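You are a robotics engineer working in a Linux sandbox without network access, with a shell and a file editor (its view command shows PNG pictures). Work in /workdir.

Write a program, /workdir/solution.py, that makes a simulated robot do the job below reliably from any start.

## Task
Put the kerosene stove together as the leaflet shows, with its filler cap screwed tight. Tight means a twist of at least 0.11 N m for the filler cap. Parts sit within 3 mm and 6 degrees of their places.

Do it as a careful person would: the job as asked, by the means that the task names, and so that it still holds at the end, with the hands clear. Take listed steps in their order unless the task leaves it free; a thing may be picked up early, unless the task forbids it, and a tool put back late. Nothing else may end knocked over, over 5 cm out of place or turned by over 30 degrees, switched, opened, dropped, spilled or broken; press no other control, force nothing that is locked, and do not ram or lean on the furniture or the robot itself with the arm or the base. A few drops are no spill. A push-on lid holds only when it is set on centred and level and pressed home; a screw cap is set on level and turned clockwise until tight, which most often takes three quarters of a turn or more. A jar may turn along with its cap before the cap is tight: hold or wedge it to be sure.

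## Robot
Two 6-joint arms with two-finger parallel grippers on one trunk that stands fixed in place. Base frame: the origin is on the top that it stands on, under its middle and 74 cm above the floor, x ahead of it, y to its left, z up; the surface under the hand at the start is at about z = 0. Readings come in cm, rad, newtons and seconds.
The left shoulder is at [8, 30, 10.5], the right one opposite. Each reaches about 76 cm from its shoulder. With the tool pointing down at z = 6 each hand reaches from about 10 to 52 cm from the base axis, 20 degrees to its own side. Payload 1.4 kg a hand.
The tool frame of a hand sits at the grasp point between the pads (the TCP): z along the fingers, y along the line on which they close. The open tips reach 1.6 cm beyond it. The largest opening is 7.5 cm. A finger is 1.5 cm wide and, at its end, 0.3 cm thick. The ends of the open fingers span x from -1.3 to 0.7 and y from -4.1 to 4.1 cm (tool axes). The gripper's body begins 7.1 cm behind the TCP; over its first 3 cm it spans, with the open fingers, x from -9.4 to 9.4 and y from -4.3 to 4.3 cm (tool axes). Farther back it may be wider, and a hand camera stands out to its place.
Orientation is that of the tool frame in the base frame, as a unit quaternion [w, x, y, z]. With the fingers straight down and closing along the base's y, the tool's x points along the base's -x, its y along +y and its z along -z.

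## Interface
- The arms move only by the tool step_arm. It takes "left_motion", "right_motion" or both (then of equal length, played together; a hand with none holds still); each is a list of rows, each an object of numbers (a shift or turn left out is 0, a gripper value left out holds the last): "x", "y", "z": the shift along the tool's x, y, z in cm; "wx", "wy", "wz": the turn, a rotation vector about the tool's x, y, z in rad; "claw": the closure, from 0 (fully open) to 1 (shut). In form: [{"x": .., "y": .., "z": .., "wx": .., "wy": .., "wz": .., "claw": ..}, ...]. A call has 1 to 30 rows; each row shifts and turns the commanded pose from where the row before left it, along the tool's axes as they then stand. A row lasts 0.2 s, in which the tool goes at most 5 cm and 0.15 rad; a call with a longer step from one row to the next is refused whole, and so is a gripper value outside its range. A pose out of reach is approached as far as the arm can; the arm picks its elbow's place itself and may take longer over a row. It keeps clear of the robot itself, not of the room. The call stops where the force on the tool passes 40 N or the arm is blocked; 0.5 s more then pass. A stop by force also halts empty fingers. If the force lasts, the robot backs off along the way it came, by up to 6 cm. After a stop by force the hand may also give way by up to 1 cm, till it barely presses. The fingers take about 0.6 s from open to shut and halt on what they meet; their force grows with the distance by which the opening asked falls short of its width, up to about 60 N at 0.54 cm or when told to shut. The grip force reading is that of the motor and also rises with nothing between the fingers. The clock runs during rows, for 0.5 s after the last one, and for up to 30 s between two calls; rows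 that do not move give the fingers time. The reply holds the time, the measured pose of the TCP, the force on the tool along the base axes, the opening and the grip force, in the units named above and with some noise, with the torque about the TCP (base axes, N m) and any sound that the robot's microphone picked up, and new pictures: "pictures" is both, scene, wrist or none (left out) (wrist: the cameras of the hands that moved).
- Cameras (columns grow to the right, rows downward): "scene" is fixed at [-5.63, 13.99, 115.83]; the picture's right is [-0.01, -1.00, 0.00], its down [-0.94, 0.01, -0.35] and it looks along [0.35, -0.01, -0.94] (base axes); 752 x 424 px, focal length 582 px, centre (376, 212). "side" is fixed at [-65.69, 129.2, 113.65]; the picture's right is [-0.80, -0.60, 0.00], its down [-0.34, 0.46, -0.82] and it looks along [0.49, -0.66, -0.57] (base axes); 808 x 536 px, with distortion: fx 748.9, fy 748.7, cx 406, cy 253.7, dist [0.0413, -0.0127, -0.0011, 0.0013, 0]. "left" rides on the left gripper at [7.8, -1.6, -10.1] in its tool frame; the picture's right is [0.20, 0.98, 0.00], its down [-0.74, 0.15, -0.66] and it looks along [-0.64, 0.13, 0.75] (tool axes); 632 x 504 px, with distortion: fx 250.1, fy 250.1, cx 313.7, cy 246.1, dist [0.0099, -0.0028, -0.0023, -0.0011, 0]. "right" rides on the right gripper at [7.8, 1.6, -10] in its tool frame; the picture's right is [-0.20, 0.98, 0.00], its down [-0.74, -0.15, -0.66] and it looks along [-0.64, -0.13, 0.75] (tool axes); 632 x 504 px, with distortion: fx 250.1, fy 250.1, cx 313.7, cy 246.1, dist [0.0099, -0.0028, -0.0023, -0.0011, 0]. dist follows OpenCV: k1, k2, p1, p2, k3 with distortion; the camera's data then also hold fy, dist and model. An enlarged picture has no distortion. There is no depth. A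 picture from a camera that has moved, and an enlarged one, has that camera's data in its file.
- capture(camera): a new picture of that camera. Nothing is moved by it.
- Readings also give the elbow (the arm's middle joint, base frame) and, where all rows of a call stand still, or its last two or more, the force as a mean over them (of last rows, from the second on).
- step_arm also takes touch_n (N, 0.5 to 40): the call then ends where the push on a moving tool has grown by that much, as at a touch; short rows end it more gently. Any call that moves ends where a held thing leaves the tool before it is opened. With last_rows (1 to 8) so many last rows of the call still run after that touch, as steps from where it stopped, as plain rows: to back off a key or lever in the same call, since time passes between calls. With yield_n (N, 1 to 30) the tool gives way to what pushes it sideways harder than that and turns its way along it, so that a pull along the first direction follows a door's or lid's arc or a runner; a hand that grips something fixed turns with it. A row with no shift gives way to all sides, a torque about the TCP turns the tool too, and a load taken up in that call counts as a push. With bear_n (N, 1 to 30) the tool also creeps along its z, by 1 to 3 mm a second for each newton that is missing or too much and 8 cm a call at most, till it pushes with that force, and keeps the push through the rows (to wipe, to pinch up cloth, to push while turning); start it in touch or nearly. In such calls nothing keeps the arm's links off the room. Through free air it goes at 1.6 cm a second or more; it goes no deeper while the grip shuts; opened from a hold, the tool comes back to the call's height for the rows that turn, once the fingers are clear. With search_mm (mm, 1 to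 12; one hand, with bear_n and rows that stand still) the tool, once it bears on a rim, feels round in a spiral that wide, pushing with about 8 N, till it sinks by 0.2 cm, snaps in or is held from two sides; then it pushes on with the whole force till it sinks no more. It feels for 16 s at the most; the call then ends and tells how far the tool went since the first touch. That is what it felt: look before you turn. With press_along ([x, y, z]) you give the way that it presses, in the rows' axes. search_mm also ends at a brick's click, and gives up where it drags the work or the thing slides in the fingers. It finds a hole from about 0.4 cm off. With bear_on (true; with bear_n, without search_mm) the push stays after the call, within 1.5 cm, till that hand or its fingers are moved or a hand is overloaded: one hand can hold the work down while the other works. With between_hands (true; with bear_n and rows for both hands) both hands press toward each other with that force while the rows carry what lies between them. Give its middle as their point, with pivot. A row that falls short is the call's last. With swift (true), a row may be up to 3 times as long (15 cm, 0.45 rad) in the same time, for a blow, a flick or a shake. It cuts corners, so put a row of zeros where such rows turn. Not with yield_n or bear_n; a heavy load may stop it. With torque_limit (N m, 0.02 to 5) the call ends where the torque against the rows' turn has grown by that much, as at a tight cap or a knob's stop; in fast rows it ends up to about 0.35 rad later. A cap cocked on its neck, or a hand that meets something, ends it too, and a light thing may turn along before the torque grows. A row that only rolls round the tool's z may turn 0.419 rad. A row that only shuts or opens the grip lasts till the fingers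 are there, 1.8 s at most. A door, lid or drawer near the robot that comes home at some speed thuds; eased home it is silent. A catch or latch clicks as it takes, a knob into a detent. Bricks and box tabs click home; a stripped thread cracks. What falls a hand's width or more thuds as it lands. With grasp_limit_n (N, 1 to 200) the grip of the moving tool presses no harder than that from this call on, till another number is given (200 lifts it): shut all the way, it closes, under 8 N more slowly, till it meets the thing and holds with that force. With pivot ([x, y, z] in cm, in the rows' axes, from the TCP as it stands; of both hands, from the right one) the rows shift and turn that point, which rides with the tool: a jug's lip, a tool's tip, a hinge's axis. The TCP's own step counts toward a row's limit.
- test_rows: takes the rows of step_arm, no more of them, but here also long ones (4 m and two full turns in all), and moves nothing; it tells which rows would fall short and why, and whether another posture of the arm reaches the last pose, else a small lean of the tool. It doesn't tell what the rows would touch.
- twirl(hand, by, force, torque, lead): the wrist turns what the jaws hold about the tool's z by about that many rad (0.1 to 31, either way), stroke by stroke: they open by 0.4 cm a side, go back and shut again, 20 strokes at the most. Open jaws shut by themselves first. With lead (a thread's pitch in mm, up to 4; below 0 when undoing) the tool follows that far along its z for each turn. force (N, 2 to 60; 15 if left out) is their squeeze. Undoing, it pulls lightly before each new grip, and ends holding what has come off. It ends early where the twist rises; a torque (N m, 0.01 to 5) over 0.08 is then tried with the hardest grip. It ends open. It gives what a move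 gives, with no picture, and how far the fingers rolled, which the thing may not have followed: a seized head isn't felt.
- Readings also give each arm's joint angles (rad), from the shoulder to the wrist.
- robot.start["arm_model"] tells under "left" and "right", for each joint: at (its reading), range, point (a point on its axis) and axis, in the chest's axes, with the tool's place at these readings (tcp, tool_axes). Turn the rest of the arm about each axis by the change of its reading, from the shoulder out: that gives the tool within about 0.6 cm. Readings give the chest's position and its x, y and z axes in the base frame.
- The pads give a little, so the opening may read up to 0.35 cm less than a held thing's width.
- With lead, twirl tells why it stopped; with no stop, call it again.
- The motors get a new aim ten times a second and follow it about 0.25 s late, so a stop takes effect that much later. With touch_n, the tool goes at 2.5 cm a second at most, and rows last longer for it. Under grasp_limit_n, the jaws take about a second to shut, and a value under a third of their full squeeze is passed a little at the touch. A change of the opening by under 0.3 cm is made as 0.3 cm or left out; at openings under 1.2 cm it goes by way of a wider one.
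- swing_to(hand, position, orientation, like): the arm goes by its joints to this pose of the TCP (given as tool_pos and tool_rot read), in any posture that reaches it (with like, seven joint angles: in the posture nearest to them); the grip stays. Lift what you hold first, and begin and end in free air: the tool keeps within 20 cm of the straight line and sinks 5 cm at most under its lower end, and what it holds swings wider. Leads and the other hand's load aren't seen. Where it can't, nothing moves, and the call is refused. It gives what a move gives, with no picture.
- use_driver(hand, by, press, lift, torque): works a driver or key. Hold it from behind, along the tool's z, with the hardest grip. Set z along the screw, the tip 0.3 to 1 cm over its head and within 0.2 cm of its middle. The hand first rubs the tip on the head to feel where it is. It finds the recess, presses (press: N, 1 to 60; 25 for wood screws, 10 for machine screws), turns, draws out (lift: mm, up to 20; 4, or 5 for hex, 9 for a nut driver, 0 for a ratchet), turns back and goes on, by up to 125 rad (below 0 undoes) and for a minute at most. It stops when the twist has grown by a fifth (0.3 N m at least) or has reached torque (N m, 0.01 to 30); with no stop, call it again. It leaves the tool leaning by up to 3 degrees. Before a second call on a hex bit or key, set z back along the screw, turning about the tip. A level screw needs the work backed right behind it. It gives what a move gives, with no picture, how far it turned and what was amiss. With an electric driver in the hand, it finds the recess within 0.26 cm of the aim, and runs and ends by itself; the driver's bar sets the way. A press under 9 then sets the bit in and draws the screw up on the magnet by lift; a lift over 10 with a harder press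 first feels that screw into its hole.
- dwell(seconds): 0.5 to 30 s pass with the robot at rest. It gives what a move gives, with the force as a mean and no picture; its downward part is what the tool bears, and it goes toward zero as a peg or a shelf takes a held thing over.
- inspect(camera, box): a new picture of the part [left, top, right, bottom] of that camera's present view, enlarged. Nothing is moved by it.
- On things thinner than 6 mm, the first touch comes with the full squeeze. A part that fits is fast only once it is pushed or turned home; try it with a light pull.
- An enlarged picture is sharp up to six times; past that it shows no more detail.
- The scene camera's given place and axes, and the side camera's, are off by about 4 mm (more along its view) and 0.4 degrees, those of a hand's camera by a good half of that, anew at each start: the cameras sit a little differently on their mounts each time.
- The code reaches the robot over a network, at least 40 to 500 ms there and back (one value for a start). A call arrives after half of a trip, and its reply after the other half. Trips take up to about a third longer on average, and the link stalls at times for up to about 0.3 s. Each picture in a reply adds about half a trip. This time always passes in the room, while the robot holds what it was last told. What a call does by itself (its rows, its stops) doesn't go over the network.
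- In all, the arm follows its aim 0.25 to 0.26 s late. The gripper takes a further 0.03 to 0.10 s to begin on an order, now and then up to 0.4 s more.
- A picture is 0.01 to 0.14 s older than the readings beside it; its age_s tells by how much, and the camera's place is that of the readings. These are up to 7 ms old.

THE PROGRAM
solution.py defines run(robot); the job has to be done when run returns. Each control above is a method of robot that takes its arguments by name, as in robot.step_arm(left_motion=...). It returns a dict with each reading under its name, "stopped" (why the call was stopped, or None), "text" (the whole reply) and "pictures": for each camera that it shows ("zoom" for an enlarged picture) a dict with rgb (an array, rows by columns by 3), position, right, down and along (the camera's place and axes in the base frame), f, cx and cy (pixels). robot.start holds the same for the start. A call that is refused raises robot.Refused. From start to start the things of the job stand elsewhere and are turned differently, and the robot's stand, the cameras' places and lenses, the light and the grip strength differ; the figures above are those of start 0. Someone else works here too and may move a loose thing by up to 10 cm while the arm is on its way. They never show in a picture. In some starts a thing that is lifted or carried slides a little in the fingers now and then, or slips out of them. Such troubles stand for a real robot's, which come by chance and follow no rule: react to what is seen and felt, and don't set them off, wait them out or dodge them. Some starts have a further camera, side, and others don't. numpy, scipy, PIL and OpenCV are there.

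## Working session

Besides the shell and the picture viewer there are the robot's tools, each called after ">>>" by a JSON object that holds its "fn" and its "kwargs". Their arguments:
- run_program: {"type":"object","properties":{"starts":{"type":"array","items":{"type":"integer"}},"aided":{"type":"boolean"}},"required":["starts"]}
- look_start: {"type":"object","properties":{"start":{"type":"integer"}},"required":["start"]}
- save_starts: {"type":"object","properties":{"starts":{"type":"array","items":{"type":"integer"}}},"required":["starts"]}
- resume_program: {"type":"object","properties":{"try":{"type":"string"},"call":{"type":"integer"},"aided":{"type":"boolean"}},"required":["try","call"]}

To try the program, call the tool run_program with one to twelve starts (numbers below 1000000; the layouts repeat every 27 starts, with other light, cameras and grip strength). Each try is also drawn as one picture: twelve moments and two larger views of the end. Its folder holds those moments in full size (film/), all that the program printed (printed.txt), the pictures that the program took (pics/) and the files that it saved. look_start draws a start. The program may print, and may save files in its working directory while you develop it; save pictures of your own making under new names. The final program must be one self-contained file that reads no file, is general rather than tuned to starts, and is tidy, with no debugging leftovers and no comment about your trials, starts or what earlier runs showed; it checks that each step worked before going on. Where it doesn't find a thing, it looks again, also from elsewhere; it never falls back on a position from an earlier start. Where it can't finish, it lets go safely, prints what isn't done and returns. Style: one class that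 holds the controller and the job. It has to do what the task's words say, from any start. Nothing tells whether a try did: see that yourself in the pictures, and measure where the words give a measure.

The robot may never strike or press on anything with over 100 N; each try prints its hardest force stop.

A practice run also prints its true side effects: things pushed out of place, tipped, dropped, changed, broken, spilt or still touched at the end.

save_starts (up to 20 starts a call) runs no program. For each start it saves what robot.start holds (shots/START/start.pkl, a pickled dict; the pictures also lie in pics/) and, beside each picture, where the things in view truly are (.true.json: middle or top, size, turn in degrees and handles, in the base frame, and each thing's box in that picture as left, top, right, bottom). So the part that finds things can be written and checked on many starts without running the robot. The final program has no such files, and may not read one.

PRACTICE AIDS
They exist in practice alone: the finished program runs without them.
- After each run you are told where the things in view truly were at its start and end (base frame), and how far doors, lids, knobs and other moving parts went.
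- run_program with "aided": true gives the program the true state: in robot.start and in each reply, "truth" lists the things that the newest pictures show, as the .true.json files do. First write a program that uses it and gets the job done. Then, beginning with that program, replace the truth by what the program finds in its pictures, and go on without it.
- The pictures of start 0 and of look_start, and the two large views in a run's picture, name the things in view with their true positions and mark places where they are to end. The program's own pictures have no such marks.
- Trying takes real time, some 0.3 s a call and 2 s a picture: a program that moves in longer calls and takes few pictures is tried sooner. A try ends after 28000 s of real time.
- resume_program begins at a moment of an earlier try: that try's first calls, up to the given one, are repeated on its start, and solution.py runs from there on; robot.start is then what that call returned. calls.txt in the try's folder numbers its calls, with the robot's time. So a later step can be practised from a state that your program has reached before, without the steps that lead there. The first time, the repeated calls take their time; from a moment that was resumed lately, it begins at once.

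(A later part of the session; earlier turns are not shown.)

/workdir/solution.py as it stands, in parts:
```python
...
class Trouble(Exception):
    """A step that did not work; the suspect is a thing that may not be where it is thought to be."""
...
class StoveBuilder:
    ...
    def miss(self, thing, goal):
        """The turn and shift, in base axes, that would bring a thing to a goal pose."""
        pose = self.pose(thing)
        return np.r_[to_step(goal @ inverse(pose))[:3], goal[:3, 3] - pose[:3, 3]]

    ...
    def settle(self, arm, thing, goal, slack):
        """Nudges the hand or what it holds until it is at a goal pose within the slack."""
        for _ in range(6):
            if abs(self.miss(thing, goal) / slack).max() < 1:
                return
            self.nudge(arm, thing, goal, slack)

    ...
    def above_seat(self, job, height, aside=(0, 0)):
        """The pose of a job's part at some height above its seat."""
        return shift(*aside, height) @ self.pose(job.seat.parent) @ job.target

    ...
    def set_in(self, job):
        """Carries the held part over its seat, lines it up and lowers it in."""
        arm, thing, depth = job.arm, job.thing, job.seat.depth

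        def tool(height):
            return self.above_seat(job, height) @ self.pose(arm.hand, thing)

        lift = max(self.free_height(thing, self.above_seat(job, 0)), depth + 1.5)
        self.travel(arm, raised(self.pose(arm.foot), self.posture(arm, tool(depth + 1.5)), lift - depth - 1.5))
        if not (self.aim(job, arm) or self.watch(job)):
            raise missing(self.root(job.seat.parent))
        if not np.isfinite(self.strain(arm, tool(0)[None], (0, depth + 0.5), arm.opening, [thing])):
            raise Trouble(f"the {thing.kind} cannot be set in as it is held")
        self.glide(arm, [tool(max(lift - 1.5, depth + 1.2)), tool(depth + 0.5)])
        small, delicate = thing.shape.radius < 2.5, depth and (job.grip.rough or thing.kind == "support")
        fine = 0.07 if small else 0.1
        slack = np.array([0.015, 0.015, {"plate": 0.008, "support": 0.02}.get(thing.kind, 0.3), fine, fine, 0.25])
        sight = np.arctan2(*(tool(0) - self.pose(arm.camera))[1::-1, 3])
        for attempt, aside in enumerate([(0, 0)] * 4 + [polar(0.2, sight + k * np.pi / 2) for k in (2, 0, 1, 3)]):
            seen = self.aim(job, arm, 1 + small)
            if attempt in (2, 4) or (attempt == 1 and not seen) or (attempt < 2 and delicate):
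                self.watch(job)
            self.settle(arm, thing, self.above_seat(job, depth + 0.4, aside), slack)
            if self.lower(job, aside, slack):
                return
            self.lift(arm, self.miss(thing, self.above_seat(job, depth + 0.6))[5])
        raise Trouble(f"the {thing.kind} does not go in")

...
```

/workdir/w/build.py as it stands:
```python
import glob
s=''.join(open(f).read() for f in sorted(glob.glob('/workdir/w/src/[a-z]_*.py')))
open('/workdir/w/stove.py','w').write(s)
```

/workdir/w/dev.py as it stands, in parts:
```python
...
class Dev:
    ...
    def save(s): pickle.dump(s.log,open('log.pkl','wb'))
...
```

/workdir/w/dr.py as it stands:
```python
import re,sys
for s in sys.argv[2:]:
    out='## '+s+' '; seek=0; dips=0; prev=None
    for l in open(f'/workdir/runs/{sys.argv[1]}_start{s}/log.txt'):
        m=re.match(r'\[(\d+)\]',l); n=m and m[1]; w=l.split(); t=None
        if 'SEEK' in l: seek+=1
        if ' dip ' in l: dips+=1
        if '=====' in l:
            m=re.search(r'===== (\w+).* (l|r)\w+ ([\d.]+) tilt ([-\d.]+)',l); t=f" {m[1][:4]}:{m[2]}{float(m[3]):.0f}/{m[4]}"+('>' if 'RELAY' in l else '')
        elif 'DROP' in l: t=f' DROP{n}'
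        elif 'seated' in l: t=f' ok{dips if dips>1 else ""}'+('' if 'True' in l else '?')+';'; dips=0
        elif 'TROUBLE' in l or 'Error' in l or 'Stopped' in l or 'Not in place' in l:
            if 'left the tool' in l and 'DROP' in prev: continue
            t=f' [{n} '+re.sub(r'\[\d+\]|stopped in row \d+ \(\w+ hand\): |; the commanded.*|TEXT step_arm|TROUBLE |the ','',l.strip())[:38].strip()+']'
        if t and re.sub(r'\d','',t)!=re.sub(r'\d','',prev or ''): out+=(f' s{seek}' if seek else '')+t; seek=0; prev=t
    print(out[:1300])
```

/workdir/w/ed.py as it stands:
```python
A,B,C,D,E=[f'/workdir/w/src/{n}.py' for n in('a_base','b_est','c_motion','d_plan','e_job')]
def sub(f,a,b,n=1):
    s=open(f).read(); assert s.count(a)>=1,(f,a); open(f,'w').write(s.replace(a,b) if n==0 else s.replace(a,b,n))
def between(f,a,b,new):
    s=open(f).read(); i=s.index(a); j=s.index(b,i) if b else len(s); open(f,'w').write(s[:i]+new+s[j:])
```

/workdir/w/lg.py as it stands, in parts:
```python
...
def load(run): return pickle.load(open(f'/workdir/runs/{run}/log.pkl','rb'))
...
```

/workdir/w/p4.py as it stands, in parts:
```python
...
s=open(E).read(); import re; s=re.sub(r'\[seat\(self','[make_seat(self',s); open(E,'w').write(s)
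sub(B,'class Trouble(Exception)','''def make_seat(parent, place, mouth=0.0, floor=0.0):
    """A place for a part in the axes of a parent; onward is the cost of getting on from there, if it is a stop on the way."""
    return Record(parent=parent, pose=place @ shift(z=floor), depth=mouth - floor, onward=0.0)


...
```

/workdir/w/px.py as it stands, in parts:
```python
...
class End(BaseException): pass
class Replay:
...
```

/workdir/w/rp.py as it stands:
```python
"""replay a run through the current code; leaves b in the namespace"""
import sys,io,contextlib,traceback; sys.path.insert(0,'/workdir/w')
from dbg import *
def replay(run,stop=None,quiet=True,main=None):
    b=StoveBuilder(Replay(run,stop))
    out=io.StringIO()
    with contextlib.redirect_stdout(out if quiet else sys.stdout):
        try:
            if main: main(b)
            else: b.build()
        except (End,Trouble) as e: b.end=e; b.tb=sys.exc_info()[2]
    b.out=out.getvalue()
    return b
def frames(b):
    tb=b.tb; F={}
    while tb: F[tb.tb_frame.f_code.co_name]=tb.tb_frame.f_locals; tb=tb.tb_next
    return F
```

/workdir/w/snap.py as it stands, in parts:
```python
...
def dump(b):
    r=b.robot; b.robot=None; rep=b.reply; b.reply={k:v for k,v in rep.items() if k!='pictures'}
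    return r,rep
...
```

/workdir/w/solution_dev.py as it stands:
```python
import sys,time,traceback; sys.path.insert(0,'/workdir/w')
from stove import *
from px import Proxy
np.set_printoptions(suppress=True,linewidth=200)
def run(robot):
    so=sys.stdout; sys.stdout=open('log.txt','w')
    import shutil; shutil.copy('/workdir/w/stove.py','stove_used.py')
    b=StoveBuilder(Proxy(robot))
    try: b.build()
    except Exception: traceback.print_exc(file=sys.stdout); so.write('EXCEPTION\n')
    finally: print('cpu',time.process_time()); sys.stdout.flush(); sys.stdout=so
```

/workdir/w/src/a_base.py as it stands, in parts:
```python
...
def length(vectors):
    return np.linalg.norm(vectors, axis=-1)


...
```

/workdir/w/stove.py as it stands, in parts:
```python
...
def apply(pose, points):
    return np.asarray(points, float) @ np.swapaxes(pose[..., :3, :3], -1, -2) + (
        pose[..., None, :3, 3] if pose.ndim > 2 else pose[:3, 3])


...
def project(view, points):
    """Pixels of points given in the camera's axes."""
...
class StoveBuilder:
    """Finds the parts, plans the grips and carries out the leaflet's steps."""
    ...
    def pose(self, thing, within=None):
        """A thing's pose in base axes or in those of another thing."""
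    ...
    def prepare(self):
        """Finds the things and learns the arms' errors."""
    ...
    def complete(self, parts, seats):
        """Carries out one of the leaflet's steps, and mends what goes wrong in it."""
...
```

```bash
cd /workdir/w; ls ../runs/034_start125/pics | head -3; ls ../runs/034_start125/pics | wc -l; python3 - <<'E'
from ed import *
sub(E,'''            self.settle(arm, thing, self.above_seat(job, depth + 0.4, aside), slack)
            if self.lower''','''            self.settle(arm, thing, self.above_seat(job, depth + 0.4, aside), slack)
            if length(self.miss(thing, self.above_seat(job, 0, aside))[3:5]) > 0.7:
                raise Trouble(f"the {thing.kind} cannot be lined up as it is held")
            if self.lower''')
E
python3 build.py; cp solution_dev.py ../solution.py; sed -n '/^def make_shape/,/^def shape_balls/p' src/a_base.py | head -120; sed -n 360,392p src/a_base.py; sed -n '/^def match_outline/,/^def /p' src/a_base.py
```

```text
386_left.json
386_left.png
388_left.json
34
def make_shape(rings=(), lines=(), rods=(), solids=(), boxes=(), spacing=0.25):
    """A thing in its own axes.

    Edges: rings (x, y, r, z), lines (start, end), sides of rods (x, y, r, z0, z1).
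    Matter: solids (x, y, inner r, outer r, z0, z1), boxes (pose, half sizes).
    """
    points, tangents = [np.zeros((0, 3))], [np.zeros((0, 3))]
    for x, y, radius, z in rings:
        angles = np.linspace(0, 2 * np.pi, int(np.clip(2 * np.pi * radius / spacing, 16, 72)), endpoint=False)
        points.append(np.c_[(*polar(radius, angles), 0 * angles)] + (x, y, z))
        tangents.append(np.c_[(*polar(1, angles + np.pi / 2), 0 * angles)])
    for start, end in lines:
        on_line, along = sample_line(start, end, spacing)
        points.append(on_line)
        tangents.append(along)
    solids = np.array(solids, float).reshape(-1, 6)
    pieces = [np.vstack([np.c_[(*polar(outer, np.arange(12) * np.pi / 6), np.full(12, z))] + (x, y, 0)
                         for z in (z0, z1)]) for x, y, _, outer, z0, z1 in solids]
    pieces += [apply(pose, np.array(list(product((-1, 1), repeat=3))) * half) for pose, half in boxes]
    hull = np.vstack(pieces or points)
    return Record(points=np.vstack(points), tangents=np.vstack(tangents), rods=rods, solids=solids, boxes=boxes,
                  spacing=spacing, pieces=pieces, hull=hull, radius=length(hull[:, :2]).max(), height=hull[:, 2].max())


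def sample_line(start, end, spacing):
    span = np.subtract(end, start, dtype=float)
    count = int(np.clip(length(span) / spacing, 2, 30))
    return start + (np.arange(count)[:, None] + 0.5) / count * span, np.tile(span / length(span), (count, 1))


def frame_lines(half_x, half_y, z, pose=np.eye(4)):
    corners = apply(pose, [(half_x * a, half_y * b, z) for a, b in ((-1, -1), (1, -1), (1, 1), (-1, 1))])
    return list(zip(corners, np.roll(corners, 1, 0)))


def block_lines(half_x, half_y, z0, z1):
    posts = [((half_x * a, half_y * b, z0), (half_x * a, half_y * b, z1)) for a, b in product((-1, 1), repeat=2)]
    return frame_lines(half_x, half_y, z0) + frame_lines(half_x, half_y, z1) + posts


def block(half_x, half_y, z0, z1, pose=np.eye(4)):
    return pose @ shift(z=(z0 + z1) / 2), np.array([half_x, half_y, (z1 - z0) / 2])


def sleeve_shape(inner, outer, height):
    return make_shape(rings=[(0, 0, r, z) for r in (inner, outer) for z in (0, height)],
                      rods=[(0, 0, outer, 0, height)], solids=[(0, 0, inner, outer, 0, height)])


def rack_shape(half_x, half_y, height):
    return make_shape(lines=block_lines(half_x, half_y, 0, height), boxes=[block(half_x, half_y, 0, height)],
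                      spacing=0.5)


def finger_shape(opening):
    """The outline of the two fingers as the hand's camera sees it."""
    lines = []
    for side in (-1, 1):
        corners = [(x, side * (opening / 2 + y), z) for x, y, z in FINGER_OUTLINE]
        lines += list(zip(corners, corners[1:]))
    return make_shape(lines=lines)


FINGER_OUTLINE = ((-4.19, 0, -3.6), (-1.65, 0, 0.19), (-0.44, 0, 1.57), (0.58, 0, 1.6), (0.72, 0.23, 1.49),
                  (0.86, 0.64, -1.39), (1.01, 1.73, -4.4))

TANK_TOP, BURNER_FLOOR, BURNER_TOP, NECK_TOP, SOCKET_TOP = 6.07, 8.58, 8.7, 10.4, 9.14
CAP_LOOSE, CAP_TIGHT = 10.05, 9.63
CAP_TORQUE = 0.2
FILLER = (0.0, -10.13)
WICK_HOLES = [polar(4.26, np.radians(22.5 + 45 * k)) for k in range(8)]
SOCKETS = [polar(9.93, np.radians(90 + 120 * k)) for k in range(3)]
SLOTS = [turn(2, np.radians(30 + 120 * k)) @ shift(9.33) for k in range(3)]
WICK_RACK_HOLES = [(3.6 * (i - 1.5), 4.4 * (j - 0.5)) for j in range(2) for i in range(4)]
LEG_RACK_HOLES = [(4.0 * (i - 1), 0.0) for i in range(3)]
RACK_FLOOR = 0.82
LEAFLET_BOARD = shift(z=0.5) @ turn(1, -np.radians(60)) @ shift(14.8)

SHAPES = {
    "tank": make_shape(
        rings=[(0, 0, 12, 6.07), (0, 0, 8.04, 6.07), (0, 0, 8.04, 8.7), (0, 0, 7.05, 9.41), (0, 0, 7.33, 8.7),
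               (0, 0, 5.22, 9.38), (0, 0, 5.49, 8.7), (0, 0, 2.18, 9.64), (0, 0, 2.42, 8.7),
               (*FILLER, 0.78, NECK_TOP), (*FILLER, 1.38, 9.33)]
        + [(*at, 0.65, 8.62) for at in WICK_HOLES]
        + [(*at, r, z) for at in SOCKETS for r, z in ((1.13, SOCKET_TOP), (0.72, 9.05))],
        rods=[(*at, 1.13, 6.07, SOCKET_TOP) for at in SOCKETS + [FILLER]],
        solids=[(0, 0, 0, 12, 0, 6.07), (0, 0, 0, 8.04, 6, 8.6), (0, 0, 7.0, 7.1, 8.5, 9.41),
                (0, 0, 5.17, 5.27, 8.5, 9.38), (0, 0, 0, 2.18, 8.5, 9.64), (*FILLER, 0, 1.0, 6, NECK_TOP),
                (*FILLER, 0, 1.38, 9.1, 9.33)] + [(*at, 0, 1.13, 6, 9.02) for at in SOCKETS]),
    "plate": make_shape(
        rings=[(0, 0, 12.5, 2.1), (0, 0, 12.2, 2.1), (0, 0, 12.5, 0), (0, 0, 6.55, 0.5), (0, 0, 6.55, 0)]
        + [(*at, 0.5, 0.5) for at in SOCKETS],
        lines=[line for slot in SLOTS for half in ((2.26, 0.68), (2.56, 0.97))
               for line in frame_lines(*half, 1.26, slot)],
        solids=[(0, 0, 12.2, 12.5, 0, 2.1), (0, 0, 6.55, 12.5, 0, 0.5)],
        boxes=[block(2.56, 0.97, 0.4, 1.26, slot) for slot in SLOTS], spacing=0.35),
    "drum": sleeve_shape(7.52, 7.8, 7.8),
    "wide sleeve": sleeve_shape(5.63, 5.92, 9.8),
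    "narrow sleeve": sleeve_shape(2.53, 2.82, 11.4),
    "spreader": make_shape(rings=[(0, 0, 3.58, 1.3), (0, 0, 0.79, 1.47), (0, 0, 0.7, 2.97)],
                           rods=[(0, 0, 0.79, 1.47, 2.8)],
                           solids=[(0, 0, 0, 3.58, 1.0, 1.3), (0, 0, 0, 0.79, 0, 2.9), (0, 0, 0, 2.3, 0, 1.0)]),
    "cap": make_shape(rings=[(0, 0, 1.52, 1.46), (0, 0, 1.57, 0)], rods=[(0, 0, 1.57, 0, 1.3)],
                      solids=[(0, 0, 0, 1.57, 0, 1.4)], spacing=0.2),
    "wick tube": make_shape(rings=[(0, 0, 0.55, 0.07), (0, 0, 0.59, 5.33), (0, 0, 0.43, 6.22)],
                            rods=[(0, 0, 0.6, 0.15, 5.3), (0, 0, 0.5, 5.4, 6.05)],
                            solids=[(0, 0, 0, 0.6, 0.15, 5.33), (0, 0, 0, 0.5, 0, 6.2)], spacing=0.15),
    "leg": make_shape(rings=[(0, 0, 0.66, 0.1), (0, 0, 0.7, 13.45), (0, 0, 0.4, 13.45)],
                      rods=[(0, 0, 0.7, 0.15, 13.45), (0, 0, 0.4, 13.45, 14.3)],
                      solids=[(0, 0, 0, 0.7, 0.15, 13.45), (0, 0, 0, 0.38, 0, 14.7)], spacing=0.2),
    "support": make_shape(lines=block_lines(2.15, 0.56, 0.15, 3.45) + frame_lines(1.97, 0.36, 3.75),
                          boxes=[block(2.15, 0.56, 0.15, 3.45), block(1.97, 0.36, 0, 3.75)], spacing=0.2),
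    "wick rack": rack_shape(7.4, 4.0, 2.4),
    "leg rack": rack_shape(6.2, 2.7, 3.4),
    "leaflet": make_shape(lines=frame_lines(14.8, 20.7, 0, LEAFLET_BOARD),
                          boxes=[block(14.8, 20.7, -0.4, 0, LEAFLET_BOARD)], spacing=0.8),
    "wall": make_shape(boxes=[block(5, 150, 0, 150, shift(23))]),
    "trunk": make_shape(
        solids=[(0, 0, 0, 5.2, 0, 4.5), (0, 0, 0, 4.0, 4, 11.5), (-16, 0, 0, 2, 53, 70)]
        + [(x, y, 0, 4.2, 0, 14) for x, y, _ in SHOULDER.values()],
                           solids=[(0, 0, 0, 3.58, 1.0, 1.3), (0, 0, 0, 0.79, 0, 2.9), (0, 0, 0, 2.3, 0, 1.0)]),
    "cap": make_shape(rings=[(0, 0, 1.52, 1.46), (0, 0, 1.57, 0)], rods=[(0, 0, 1.57, 0, 1.3)],
                      solids=[(0, 0, 0, 1.57, 0, 1.4)], spacing=0.2),
    "wick tube": make_shape(rings=[(0, 0, 0.55, 0.07), (0, 0, 0.59, 5.33), (0, 0, 0.43, 6.22)],
                            rods=[(0, 0, 0.6, 0.15, 5.3), (0, 0, 0.5, 5.4, 6.05)],
                            solids=[(0, 0, 0, 0.6, 0.15, 5.33), (0, 0, 0, 0.5, 0, 6.2)], spacing=0.15),
    "leg": make_shape(rings=[(0, 0, 0.66, 0.1), (0, 0, 0.7, 13.45), (0, 0, 0.4, 13.45)],
                      rods=[(0, 0, 0.7, 0.15, 13.45), (0, 0, 0.4, 13.45, 14.3)],
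                      solids=[(0, 0, 0, 0.7, 0.15, 13.45), (0, 0, 0, 0.38, 0, 14.7)], spacing=0.2),
    "support": make_shape(lines=block_lines(2.15, 0.56, 0.15, 3.45) + frame_lines(1.97, 0.36, 3.75),
                          boxes=[block(2.15, 0.56, 0.15, 3.45), block(1.97, 0.36, 0, 3.75)], spacing=0.2),
    "wick rack": rack_shape(7.4, 4.0, 2.4),
    "leg rack": rack_shape(6.2, 2.7, 3.4),
    "leaflet": make_shape(lines=frame_lines(14.8, 20.7, 0, LEAFLET_BOARD),
                          boxes=[block(14.8, 20.7, -0.4, 0, LEAFLET_BOARD)], spacing=0.8),
    "wall": make_shape(boxes=[block(5, 150, 0, 150, shift(23))]),
    "trunk": make_shape(
        solids=[(0, 0, 0, 5.2, 0, 4.5), (0, 0, 0, 4.0, 4, 11.5), (-16, 0, 0, 2, 53, 70)]
        + [(x, y, 0, 4.2, 0, 14) for x, y, _ in SHOULDER.values()],
        boxes=[block(1.7, 1.7, 0, 47, shift(z=10) @ turn(1, -0.35)), block(5, 7, 60, 72, shift(-11))]
        + [block(3.8, 10.2, 0, 0.8, shift(x, y)) for x, y, _ in SHOULDER.values()]),
}
PEG_BELOW = make_shape(rods=[(0, 0, 0.4, -0.48, -0.03), (0, 0, 0.33, -0.68, -0.63), (0, 0, 0.26, -0.86, -0.81),
                             (0, 0, 0.19, -1.03, -0.98)], solids=[(0, 0, 0, 0.15, -1.2, 0)], spacing=0.02)
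# The room around the robot's body that its own guard does not let the arms enter.
GUARDED = make_shape(
    solids=[(0, 0, 0, 5.3, -9, 5), (0, 0, 0, 3.3, 0, 9.4)] + [(x, y, 0, 3.6, 0, 15.6) for x, y, _ in SHOULDER.values()],
    boxes=[block(1.5, 1.3, 0, 50, shift(z=10) @ turn(1, -0.35))]
    + [block(3.5, 10.9, -9, 5.8, shift(x, y)) for x, y, _ in SHOULDER.values()])
WEIGHTS = {"plate": 2.8, "drum": 1.8, "wide sleeve": 1.3, "narrow sleeve": 0.7, "spreader": 0.6, "leg": 0.6,
           "support": 1.1, "wick tube": 0.15, "cap": 0.3}


def match_outline(view, pose, spread, points, tangents):
    """Fits edge points to a view, starting from a pose in camera axes with the given covariance.

    Returns the step to the best pose, the information gained and the share of points on an edge.
    """
    pixels, normals, moves = edge_geometry(view, pose, points, tangents)
    doubt = np.sqrt(np.einsum("nij,jk,nik->n", moves, spread, moves).mean())
    margin = 3.5 * doubt + 25
    low = np.maximum(pixels.min(0) - margin, 0).astype(int)
    high = (pixels.max(0) + margin).astype(int)
    window = np.s_[low[1]:high[1], low[0]:high[0]]
    grads = [grad * ~view.blocked[window][..., None] for grad in gradients(view.rgb[window])]
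    step = search_step(edge_field(*grads), pixels - low, normals, moves, spread) if doubt > 1 else np.zeros(6)
    prior = np.linalg.inv(spread)
    for reach in (3.5, 2.5, 2.0, 1.5, 1.5):
        pixels, normals, moves = edge_geometry(view, pose @ to_pose(step), points, tangents)
        offset, strength = nearest_edges(grads, pixels - low, normals, reach)
        slopes = np.einsum("ni,nij->nj", normals, moves)
        change = np.zeros(6)
        for _ in range(4):
            weight = strength / (1 + ((offset - slopes @ change) / (0.35 * reach)) ** 2)
            information = slopes.T @ (slopes * weight[:, None])
            change = np.linalg.solve(information + prior, slopes.T @ (weight * offset) - prior @ step)
        step = step + change
    share = np.mean(np.sqrt(strength) * (abs(offset - slopes @ change) < 0.9))
    return Record(step=step, information=information, share=share, surprise=step @ prior @ step)


def silhouette(view, bodies):
```

>>> {"fn": "run_program", "kwargs": {"starts": [116,119,125,113,114]}}

```text
start 116: the program ran to its end; ended at 982 s after 595 calls; force stops 0; side effects: none; picture: runs/035_start116/film.png
truly, at the start (base frame, cm): stove tank middle [34.0, 20.4, 5.2], turned -94.0 degrees; wick tube middle [10.1, -1.1, 4.0], turned -80.0 degrees; wick tube middle [10.7, -4.6, 4.0], turned -80.0 degrees; wick tube middle [11.4, -8.2, 4.0], turned -80.0 degrees; wick tube middle [12.0, -11.7, 4.0], turned -80.0 degrees; wick tube middle [14.4, -0.3, 4.0], turned -80.0 degrees; wick tube middle [15.0, -3.9, 4.0], turned -80.0 degrees; wick tube middle [15.7, -7.4, 4.0], turned -80.0 degrees; wick tube middle [16.3, -10.9, 4.0], turned -80.0 degrees; draught drum middle [35.2, -7.9, 3.9], turned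 -70.0 degrees; wide burner sleeve middle [38.3, -29.1, 4.9], turned 139.0 degrees; narrow burner sleeve middle [9.4, 12.1, 5.7], turned -81.0 degrees; flame spreader middle [15.2, 21.3, 1.5], turned -87.0 degrees; stove leg middle [16.8, 45.8, 8.3], turned -74.0 degrees; stove leg middle [18.0, 42.0, 8.3], turned -74.0 degrees; stove leg middle [19.1, 38.2, 8.3], turned -74.0 degrees
truly, at the end (base frame, cm): stove tank middle [34.0, 20.4, 5.2], turned -94.0 degrees; wick tube middle [32.6, 24.5, 9.4], turned -3.0 degrees; wick tube middle [29.9, 19.1, 9.4], turned -49.0 degrees; wick tube middle [38.0, 21.7, 9.4], turned 11.0 degrees; wick tube middle [32.0, 16.6, 9.4], turned -18.0 degrees; wick tube middle [35.9, 24.3, 9.4], turned -36.0 degrees; wick tube middle [35.4, 16.3, 9.4], turned -55.0 degrees; wick tube middle [37.8, 18.5, 9.4], turned -36.0 degrees; wick tube middle [30.1, 22.3, 9.4], turned -19.0 degrees; draught drum middle [34.1, 20.4, 12.7], turned -45.0 degrees; wide burner sleeve middle [34.1, 20.4, 13.7], turned -139.0 degrees; narrow burner sleeve middle [34.1, 20.5, 14.5], turned -56.0 degrees; flame spreader middle [34.2, 20.5, 20.8], turned -149.0 degrees; stove leg middle [44.0, 19.7, 13.7], turned 179.0 degrees; stove leg middle [29.6, 29.4, 13.7], turned -153.0 degrees; stove leg middle [28.4, 12.1, 13.7], turned -136.0 degrees

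start 119: the program ran to its end; ended at 942 s after 511 calls; force stops 0; side effects: none; picture: runs/035_start119/film.png
truly, at the start (base frame, cm): stove tank middle [35.1, 14.6, 5.2], turned -86.0 degrees; wick tube middle [14.9, -10.9, 4.0], turned -98.0 degrees; wick tube middle [14.4, -14.5, 4.0], turned -98.0 degrees; wick tube middle [13.8, -18.0, 4.0], turned -98.0 degrees; wick tube middle [13.3, -21.6, 4.0], turned -98.0 degrees; wick tube middle [19.2, -11.6, 4.0], turned -98.0 degrees; wick tube middle [18.7, -15.1, 4.0], turned -98.0 degrees; wick tube middle [18.2, -18.7, 4.0], turned -98.0 degrees; wick tube middle [17.7, -22.3, 4.0], turned -98.0 degrees; draught drum middle [45.9, -9.7, 3.9], turned -88.0 degrees; wide burner sleeve middle [34.2, -32.3, 4.9], turned -6.0 degrees; narrow burner sleeve middle [29.3, -4.1, 5.7], turned 169.0 degrees; flame spreader middle [10.6, -0.5, 1.5], turned 93.0 degrees; stove leg middle [20.7, 47.9, 8.3], turned -100.0 degrees; stove leg middle [20.0, 44.0, 8.3], turned -100.0 degrees; stove leg middle [19.3, 40.0, 8.3], turned -100.0 degrees
truly, at the end (base frame, cm): stove tank middle [35.1, 14.6, 5.2], turned -86.0 degrees; wick tube middle [39.1, 13.2, 9.4], turned -40.0 degrees; wick tube middle [36.4, 18.7, 9.4], turned -39.0 degrees; wick tube middle [37.0, 10.8, 9.4], turned -71.0 degrees; wick tube middle [31.0, 16.0, 9.4], turned -39.0 degrees; wick tube middle [38.9, 16.5, 9.4], turned 8.0 degrees; wick tube middle [31.3, 12.7, 9.4], turned -55.0 degrees; wick tube middle [33.2, 18.5, 9.4], turned -73.0 degrees; wick tube middle [33.7, 10.5, 9.4], turned -29.0 degrees; draught drum middle [35.1, 14.5, 12.7], turned -52.0 degrees; wide burner sleeve middle [35.1, 14.5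, 13.7], turned 44.0 degrees; narrow burner sleeve middle [35.1, 14.6, 14.5], turned -165.0 degrees; flame spreader middle [35.1, 14.6, 20.8], turned -143.0 degrees; stove leg middle [45.1, 15.3, 13.7], turned 122.0 degrees; stove leg middle [30.7, 5.6, 13.7], turned 124.0 degrees; stove leg middle [29.5, 22.9, 13.7], turned -129.0 degrees

start 125: the program ran to its end; ended at 896 s after 530 calls; force stops 0; side effects: none; picture: runs/035_start125/film.png
truly, at the start (base frame, cm): stove tank middle [32.5, 16.5, 5.2], turned -89.0 degrees; wick tube middle [15.3, -8.6, 4.0], turned -84.0 degrees; wick tube middle [15.7, -12.2, 4.0], turned -84.0 degrees; wick tube middle [16.1, -15.8, 4.0], turned -84.0 degrees; wick tube middle [16.5, -19.4, 4.0], turned -84.0 degrees; wick tube middle [19.7, -8.2, 4.0], turned -84.0 degrees; wick tube middle [20.1, -11.8, 4.0], turned -84.0 degrees; wick tube middle [20.5, -15.3, 4.0], turned -84.0 degrees; wick tube middle [20.8, -18.9, 4.0], turned -84.0 degrees; draught drum middle [45.8, -13.2, 3.9], turned 68.0 degrees; wide burner sleeve middle [43.4, -38.3, 4.9], turned 80.0 degrees; narrow burner sleeve middle [28.6, -6.9, 5.7], turned -83.0 degrees; flame spreader middle [24.3, -35.5, 1.5], turned -170.0 degrees; stove leg middle [20.0, 44.4, 8.3], turned -86.0 degrees; stove leg middle [20.2, 40.4, 8.3], turned -86.0 degrees; stove leg middle [20.5, 36.4, 8.3], turned -86.0 degrees
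truly, at the end (base frame, cm): stove tank middle [32.5, 16.5, 5.2], turned -89.0 degrees; wick tube middle [28.5, 14.9, 9.4], turned -47.0 degrees; wick tube middle [30.8, 20.4, 9.4], turned 5.0 degrees; wick tube middle [36.4, 15.0, 9.4], turned -11.0 degrees; wick tube middle [30.9, 12.6, 9.4], turned -28.0 degrees; wick tube middle [36.4, 18.2, 9.4], turned 16.0 degrees; wick tube middle [34.2, 12.6, 9.4], turned -74.0 degrees; wick tube middle [34.0, 20.5, 9.4], turned -46.0 degrees; wick tube middle [28.5, 18.2, 9.4], turned -45.0 degrees; draught drum middle [32.5, 16.5, 12.7], turned 100.0 degrees; wide burner sleeve middle [32.4, 16.5, 13.7], turned 162.0 degrees; narrow burner sleeve middle [32.6, 16.5, 14.5], turned 87.0 degrees; flame spreader middle [32.6, 16.5, 20.8], turned -152.0 degrees; stove leg middle [27.6, 7.8, 13.7], turned 151.0 degrees; stove leg middle [42.5, 16.7, 13.7], turned -151.0 degrees; stove leg middle [27.4, 25.1, 13.7], turned -88.0 degrees

start 113: the program ran to its end; ended at 945 s after 481 calls; force stops 0; side effects: none; picture: runs/035_start113/film.png
truly, at the start (base frame, cm): stove tank middle [33.2, -25.5, 5.2], turned 178.0 degrees; wick tube middle [22.2, -50.7, 4.0], turned -104.0 degrees; wick tube middle [21.3, -54.2, 4.0], turned -104.0 degrees; wick tube middle [20.4, -57.7, 4.0], turned -104.0 degrees; wick tube middle [19.6, -61.2, 4.0], turned -104.0 degrees; wick tube middle [26.4, -51.7, 4.0], turned -104.0 degrees; wick tube middle [25.6, -55.2, 4.0], turned -104.0 degrees; wick tube middle [24.7, -58.7, 4.0], turned -104.0 degrees; wick tube middle [23.8, -62.2, 4.0], turned -104.0 degrees; draught drum middle [45.2, -52.9, 3.9], turned -82.0 degrees; wide burner sleeve middle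 [35.1, -75.7, 4.9], turned -98.0 degrees; narrow burner sleeve middle [50.6, -27.8, 5.7], turned 88.0 degrees; flame spreader middle [11.5, -16.7, 1.5], turned -84.0 degrees; stove leg middle [23.4, 2.6, 8.3], turned -85.0 degrees; stove leg middle [23.7, -1.4, 8.3], turned -85.0 degrees; stove leg middle [24.0, -5.3, 8.3], turned -85.0 degrees
truly, at the end (base frame, cm): stove tank middle [33.2, -25.5, 5.2], turned 178.0 degrees; wick tube middle [31.3, -29.3, 9.4], turned -2.0 degrees; wick tube middle [29.2, -23.7, 9.4], turned -17.0 degrees; wick tube middle [34.7, -29.5, 9.4], turned -66.0 degrees; wick tube middle [34.9, -21.6, 9.4], turned 44.0 degrees; wick tube middle [37.0, -27.3, 9.4], turned -77.0 degrees; wick tube middle [37.1, -24.0, 9.4], turned 0.0 degrees; wick tube middle [29.1, -27.0, 9.4], turned -31.0 degrees; wick tube middle [31.6, -21.4, 9.4], turned -3.0 degrees; draught drum middle [33.3, -25.4, 12.7], turned -54.0 degrees; wide burner sleeve middle [33.2, -25.5, 13.7], turned -24.0 degrees; narrow burner sleeve middle [33.2, -25.5, 14.5], turned 56.0 degrees; flame spreader middle [33.2, -25.5, 20.8], turned 171.0 degrees; stove leg middle [42.0, -20.8, 13.7], turned 175.0 degrees; stove leg middle [24.7, -20.1, 13.7], turned -123.0 degrees; stove leg middle [32.8, -35.5, 13.7], turned -168.0 degrees

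start 114: the program ran to its end; ended at 833 s after 529 calls; force stops 0; side effects: none; picture: runs/035_start114/film.png
truly, at the start (base frame, cm): stove tank middle [41.8, -4.0, 5.2], turned 2.0 degrees; wick tube middle [22.5, -37.3, 4.0], turned -88.0 degrees; wick tube middle [22.6, -40.9, 4.0], turned -88.0 degrees; wick tube middle [22.8, -44.5, 4.0], turned -88.0 degrees; wick tube middle [22.9, -48.1, 4.0], turned -88.0 degrees; wick tube middle [26.9, -37.1, 4.0], turned -88.0 degrees; wick tube middle [27.0, -40.7, 4.0], turned -88.0 degrees; wick tube middle [27.2, -44.3, 4.0], turned -88.0 degrees; wick tube middle [27.3, -47.9, 4.0], turned -88.0 degrees; draught drum middle [45.0, -26.3, 3.9], turned -87.0 degrees; wide burner sleeve middle [56.0, -45.9, 4.9], turned -90.0 degrees; narrow burner sleeve middle [17.0, -12.9, 5.7], turned -157.0 degrees; flame spreader middle [27.9, -25.9, 1.5], turned -22.0 degrees; stove leg middle [24.5, 18.9, 8.3], turned -90.0 degrees; stove leg middle [24.5, 14.9, 8.3], turned -90.0 degrees; stove leg middle [24.5, 10.9, 8.3], turned -90.0 degrees
truly, at the end (base frame, cm): stove tank middle [36.3, -4.3, 5.2], turned 2.0 degrees; wick tube middle [40.3, -5.7, 9.4], turned -15.0 degrees; wick tube middle [34.7, -8.3, 9.4], turned -76.0 degrees; wick tube middle [38.1, -8.1, 9.4], turned 17.0 degrees; wick tube middle [32.3, -6.1, 9.4], turned -12.0 degrees; wick tube middle [32.2, -2.8, 9.4], turned -29.0 degrees; wick tube middle [40.1, -2.5, 9.4], turned -59.0 degrees; wick tube middle [37.7, -0.3, 9.4], turned 35.0 degrees; wick tube middle [34.5, -0.3, 9.4], turned -27.0 degrees; draught drum middle [36.2, -4.2, 12.7], turned -54.0 degrees; wide burner sleeve middle [36.3, -4.2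, 13.7], turned -45.0 degrees; narrow burner sleeve middle [36.3, -4.2, 14.5], turned 160.0 degrees; flame spreader middle [36.3, -4.2, 20.8], turned -34.0 degrees; stove leg middle [35.9, 5.7, 13.7], turned -103.0 degrees; stove leg middle [45.1, -8.9, 13.7], turned -147.0 degrees; stove leg middle [27.8, -9.6, 13.7], turned -119.0 degrees
```

```bash
cd /workdir/w; cp final_v1.py ../solution.py; python3 dr.py 035 116 119 125 113 114
```

```text
## 116  s2 cap:l4/0 ok; wick:l2/0.35 ok; wick:l2/0.5 ok; wick:l2/0.35 ok; wick:l2/0.2 ok; wick:l2/0.2 ok; wick:l2/0.2 ok; wick:l3/0.35 ok; wick:l3/0.65 ok; drum:l2/0.5 ok2; wide:r9/0.2> ok; wide:l3/0.65 ok2; narr:l3/0.65 ok; spre:l3/0.35 ok; leg:l4/0.58 ok5; leg:l3/0.35 ok; leg:l3/0.5 ok; plat:l4/0.5 ok; supp:l3/0.65 ok2; supp:l3/0.65 ok2; supp:l5/0.65 [498 held thing left tool] supp:l25/1.85> ok; supp:r15/0.85> ok; supp:l6/0.65 ok2;
## 119  cap:l4/0 ok; wick:l3/0.5 ok; wick:l3/0.5 ok; wick:l3/0.5 ok; wick:l3/0.5 ok; wick:l3/0.5 ok; wick:l3/0.65 ok; wick:l3/0.65 ok; wick:l3/0.85 ok; drum:l3/0.65 ok2; wide:r4/0.85 ok2; narr:l3/0.85 ok; spre:l2/0.5 [321 spreader is not where it was] spre:l3/0.5 ok; leg:l3/0.65 ok; leg:l3/0.5 ok; leg:l3/0.5 ok; plat:l3/0.5 ok; supp:l3/0.65 ok2; supp:l5/0.5 ok2; supp:l3/0.75 ok2;
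## 125  cap:l5/0 ok; wick:l3/0.35 ok; wick:l3/0.5 ok; wick:l3/0.5 ok; wick:l3/0.35 ok; wick:l3/0.5 ok; wick:l3/0.35 ok; wick:l3/0.65 ok; wick:l3/0.65 ok; drum:l3/0.65 ok2; wide:r4/0.85 ok2; narr:l3/0.85 [295 held thing left tool] narr:r12/1.35> ok; narr:l3/0.85 ok; spre:r4/0.85 ok; leg:l4/0.65 ok; leg:l2/0.5 ok; leg:l3/0.5 ok; plat:l4/0.5 ok; supp:l3/0.65 ok2; supp:l4/0.75 ok2; supp:l5/0.65 ok2;
## 113  cap:r5/0 ok; wick:r2/0.35 ok; wick:r2/0.35 ok; wick:r2/0.35 ok; wick:r2/0.35 ok; wick:r2/0.2 ok; wick:r2/0.2 ok; wick:r3/0.35 ok; wick:r2/0.5 ok; drum:r2/0.5 ok2; wide:r3/0.65 ok2; narr:r3/0.65 ok; spre:r9/0.05> ok; spre:r2/0.5 ok; leg:r3/0.5 ok; leg:r2/0.65 ok; leg:r2/0.5 ok; plat:r4/0.5 ok; supp:r3/0.65 ok2; supp:r5/0.75 ok2; supp:r5/0.75 ok2;
## 114  cap:r6/0.3 [38 tank is not where it was] cap:r6/0.15 ok; wick:r3/0.5 ok; wick:r3/0.5 ok; wick:r3/0.35 ok; wick:r3/0.35 ok; wick:r3/0.5 ok; wick:r3/0.35 ok; wick:r3/0.35 ok; wick:r2/0.5 ok; drum:r2/0.65 ok2; wide:r3/0.85 ok2; narr:r3/0.85 ok2; spre:r3/0.65 ok; leg:r3/0.65 ok; leg:l3/0.5 ok; leg:l3/0.65 ok; plat:l4/0.85 ok; supp:l3/0.65 ok2; supp:l7/0.95 ok2; supp:r5/0.95 ok2;
```

```bash
cd /workdir/w; cat snap.py; nproc; free -g | head -2; cat > t99.py <<'E'
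import sys,pickle,copy,io,contextlib,os
from stove import *
from px import Replay,End
run=sys.argv[1]
out=[]
class B(StoveBuilder):
    def see_held(s,view,thing,play):
        if thing.kind=='leg':
            r=s.robot; s.robot=None; s.__class__=StoveBuilder
            pickle.dump((s,view,thing,play),open(f'/tmp/legs/{run}_{r.n:03d}.pkl','wb')); s.robot=r; s.__class__=B
        StoveBuilder.see_held(s,view,thing,play)
    def mount(s,things,seats):
        if things[0].kind=='plate': raise End('done')
        StoveBuilder.mount(s,things,seats)
os.makedirs('/tmp/legs',exist_ok=True)
with contextlib.redirect_stdout(io.StringIO()):
    b=B(Replay(run)); b.finish=None
    try: b.prepare(); [b.complete(*st) for st in b.steps]
    except End as e: err=e
print(run,err)
E
for s in 116 119 125 113 114; do OMP_NUM_THREADS=1 python3 t99.py 035_start$s & done; wait; ls /tmp/legs | wc -l; awk '/===== leg/{f++} f==1{print}' ../runs/035_start116/log.txt | grep -v "miss\|see [dwstnp]\|check\|see leg rack" | cut -c1-130
```

```text
"""snap.py RUN... : replays and stores the builder's state before and after each aim(), with the view"""
from rp import *
import copy,pickle,os,stove
os.makedirs('/tmp/snap',exist_ok=True)
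def dump(b):
    r=b.robot; b.robot=None; rep=b.reply; b.reply={k:v for k,v in rep.items() if k!='pictures'}
    return r,rep
for run in sys.argv[1:]:
    out=[]; views=[]
    oh,oa=StoveBuilder.hand_view,StoveBuilder.aim
    def hv(b,*x,**k):
        v=oh(b,*x,**k); views.append(v); del views[:-1]; return v
    def aim(b,job,*x,**k):
        s0=b.state.copy(),b.spread.astype(np.float64).copy()
        try: return oa(b,job,*x,**k)
        finally:
            n=b.robot.n; r,rep=dump(b); end=b.__dict__.pop('end',None)
            pickle.dump(dict(b=b,job=job,view=views[-1],before=s0,n=n),open(f'/tmp/snap/{run}_{n}_{job.thing.kind.split()[0]}.pkl','wb'))
            b.robot,b.reply=r,rep
    StoveBuilder.hand_view,StoveBuilder.aim=hv,aim
    try: b=replay(run)
    except Exception as e: print(run,'EXC',repr(e))
    StoveBuilder.hand_view,StoveBuilder.aim=oh,oa
2
               total        used        free      shared  buff/cache   available
Mem:               3           0           3           0           0           3
035_start114 done
035_start113 done
035_start119 done
035_start125 done
035_start116 done
34
[336] ===== leg left 4.11 tilt 0.58 w 1.4 t 554.0 
[338]   see leg True share 0.77 shown 0.82 sur 0 rank 0 [-0.01 -0.01 -0.   -0.2  -0.15 -0.05]
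[340] width 1.25 60.3 astray [-0.05 -0.    0.    0.04 -0.75  0.43]
[341] lifted 4.5 5.77 1.25
[343]   see leg True share 0.77 shown 0.63 sur 6 rank 0 [-0.3  -0.15 -0.02  2.26 -4.56  0.09]
[345]   see leg True share 0.74 shown 0.60 sur 0 rank 0 [ 0.01 -0.01 -0.    0.19  0.06 -0.04]
[348] dip [-0.05 -0.09  0.14 -0.19 -0.04 -7.18] F [-4.8, 0.3, 1.7]
[349] WRIGGLE [-0.1  -0.07  0.17  0.59 -0.01 -7.35] F [3.9, -0.5, 3.9]
[350] dip [-0.1  -0.08  0.21  0.36  0.19 -6.66] F [-3.9, 0.4, 2.3]
[352]   see leg True share 0.70 shown 0.59 sur 0 rank 0 [ 0.   -0.   -0.    0.11  0.06  0.01]
[355] dip [-0.12 -0.31  0.39  0.3   1.02 -7.35] F [-1.0, 0.0, 2.4]
[356] WRIGGLE [-0.16 -0.29  0.38  0.87  0.37 -7.42] F [6.2, -0.8, 6.5]
[357] dip [-0.15 -0.31  0.4   0.5   0.54 -6.9 ] F [0.1, 0.0, 4.3]
[359]   see leg True share 0.67 shown 0.63 sur 0 rank 0 [-0.    0.01  0.    0.04  0.    0.01]
[361] WATCH [ -7.65 -21.2   12.97]
[362]   see leg True share 0.85 shown 0.61 sur 7 rank 0 [ 0.42  0.13  0.01 -2.15  7.12 -0.65]
[363]   see leg True share 0.80 shown 0.49 sur 0 rank 0 [ 0.01 -0.01  0.01  0.14  0.46 -0.29]
[372] dip [-0.23 -0.53  1.08 -0.26 -0.68  4.36] F [-6.4, -0.2, -6.3]
[373] down [-0.25 -0.14  1.68 -1.4  -0.87 -3.43] F [2.0, -0.5, 1.0]
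[374] down [-0.1  -0.04  1.98 -0.98 -1.1  -4.16] F [0.0, -0.2, -1.6]
[375] down [-0.11 -0.06  2.21 -0.69 -0.67  0.41] F [5.4, 0.0, 4.6]
[378]   see leg True share 0.89 shown 0.63 sur 1 rank 0 [ 0.09  0.02 -0.01  0.46 -0.13 -0.23]
[378]   see leg True share 0.89 shown 0.63 sur 0 rank 0 [ 0.01 -0.01 -0.    0.12 -0.17 -0.24]
[378] seated [ 0.1   0.02 -0.    0.4  -0.18 -0.49] felt -0.41 True
```

```bash
cd /workdir/w; cat > t100.py <<'E'
import sys,pickle,glob,io,contextlib
from stove import *
from PIL import Image,ImageDraw
fs=sorted(glob.glob('/tmp/legs/*.pkl'))
tiles=[]
for f in fs:
    b,view,leg,play=pickle.load(open(f,'rb'))
    with contextlib.redirect_stdout(io.StringIO()): b.see_held(view,leg,play)
    im=(255*(view.rgb/255)**0.6).astype(np.uint8)
    P=b.pose(leg,view.camera)
    a=Image.fromarray(im); d=ImageDraw.Draw(a)
    for z in(0,13.45):
        x,y=project(view,apply(P,np.array([[0,0,z]])))[0]; d.ellipse((x-3,y-3,x+3,y+3),outline=(255,0,0))
    a=a.resize((316,252)); ImageDraw.Draw(a).text((2,2),f[-11:-4],fill=(255,255,0)); tiles.append(a)
m=Image.new('RGB',(316*6,252*6))
for i,t in enumerate(tiles): m.paste(t,(316*(i%6),252*(i//6)))
m.save('/tmp/m.png')
E
python3 t100.py
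```

```text
(no output)
```

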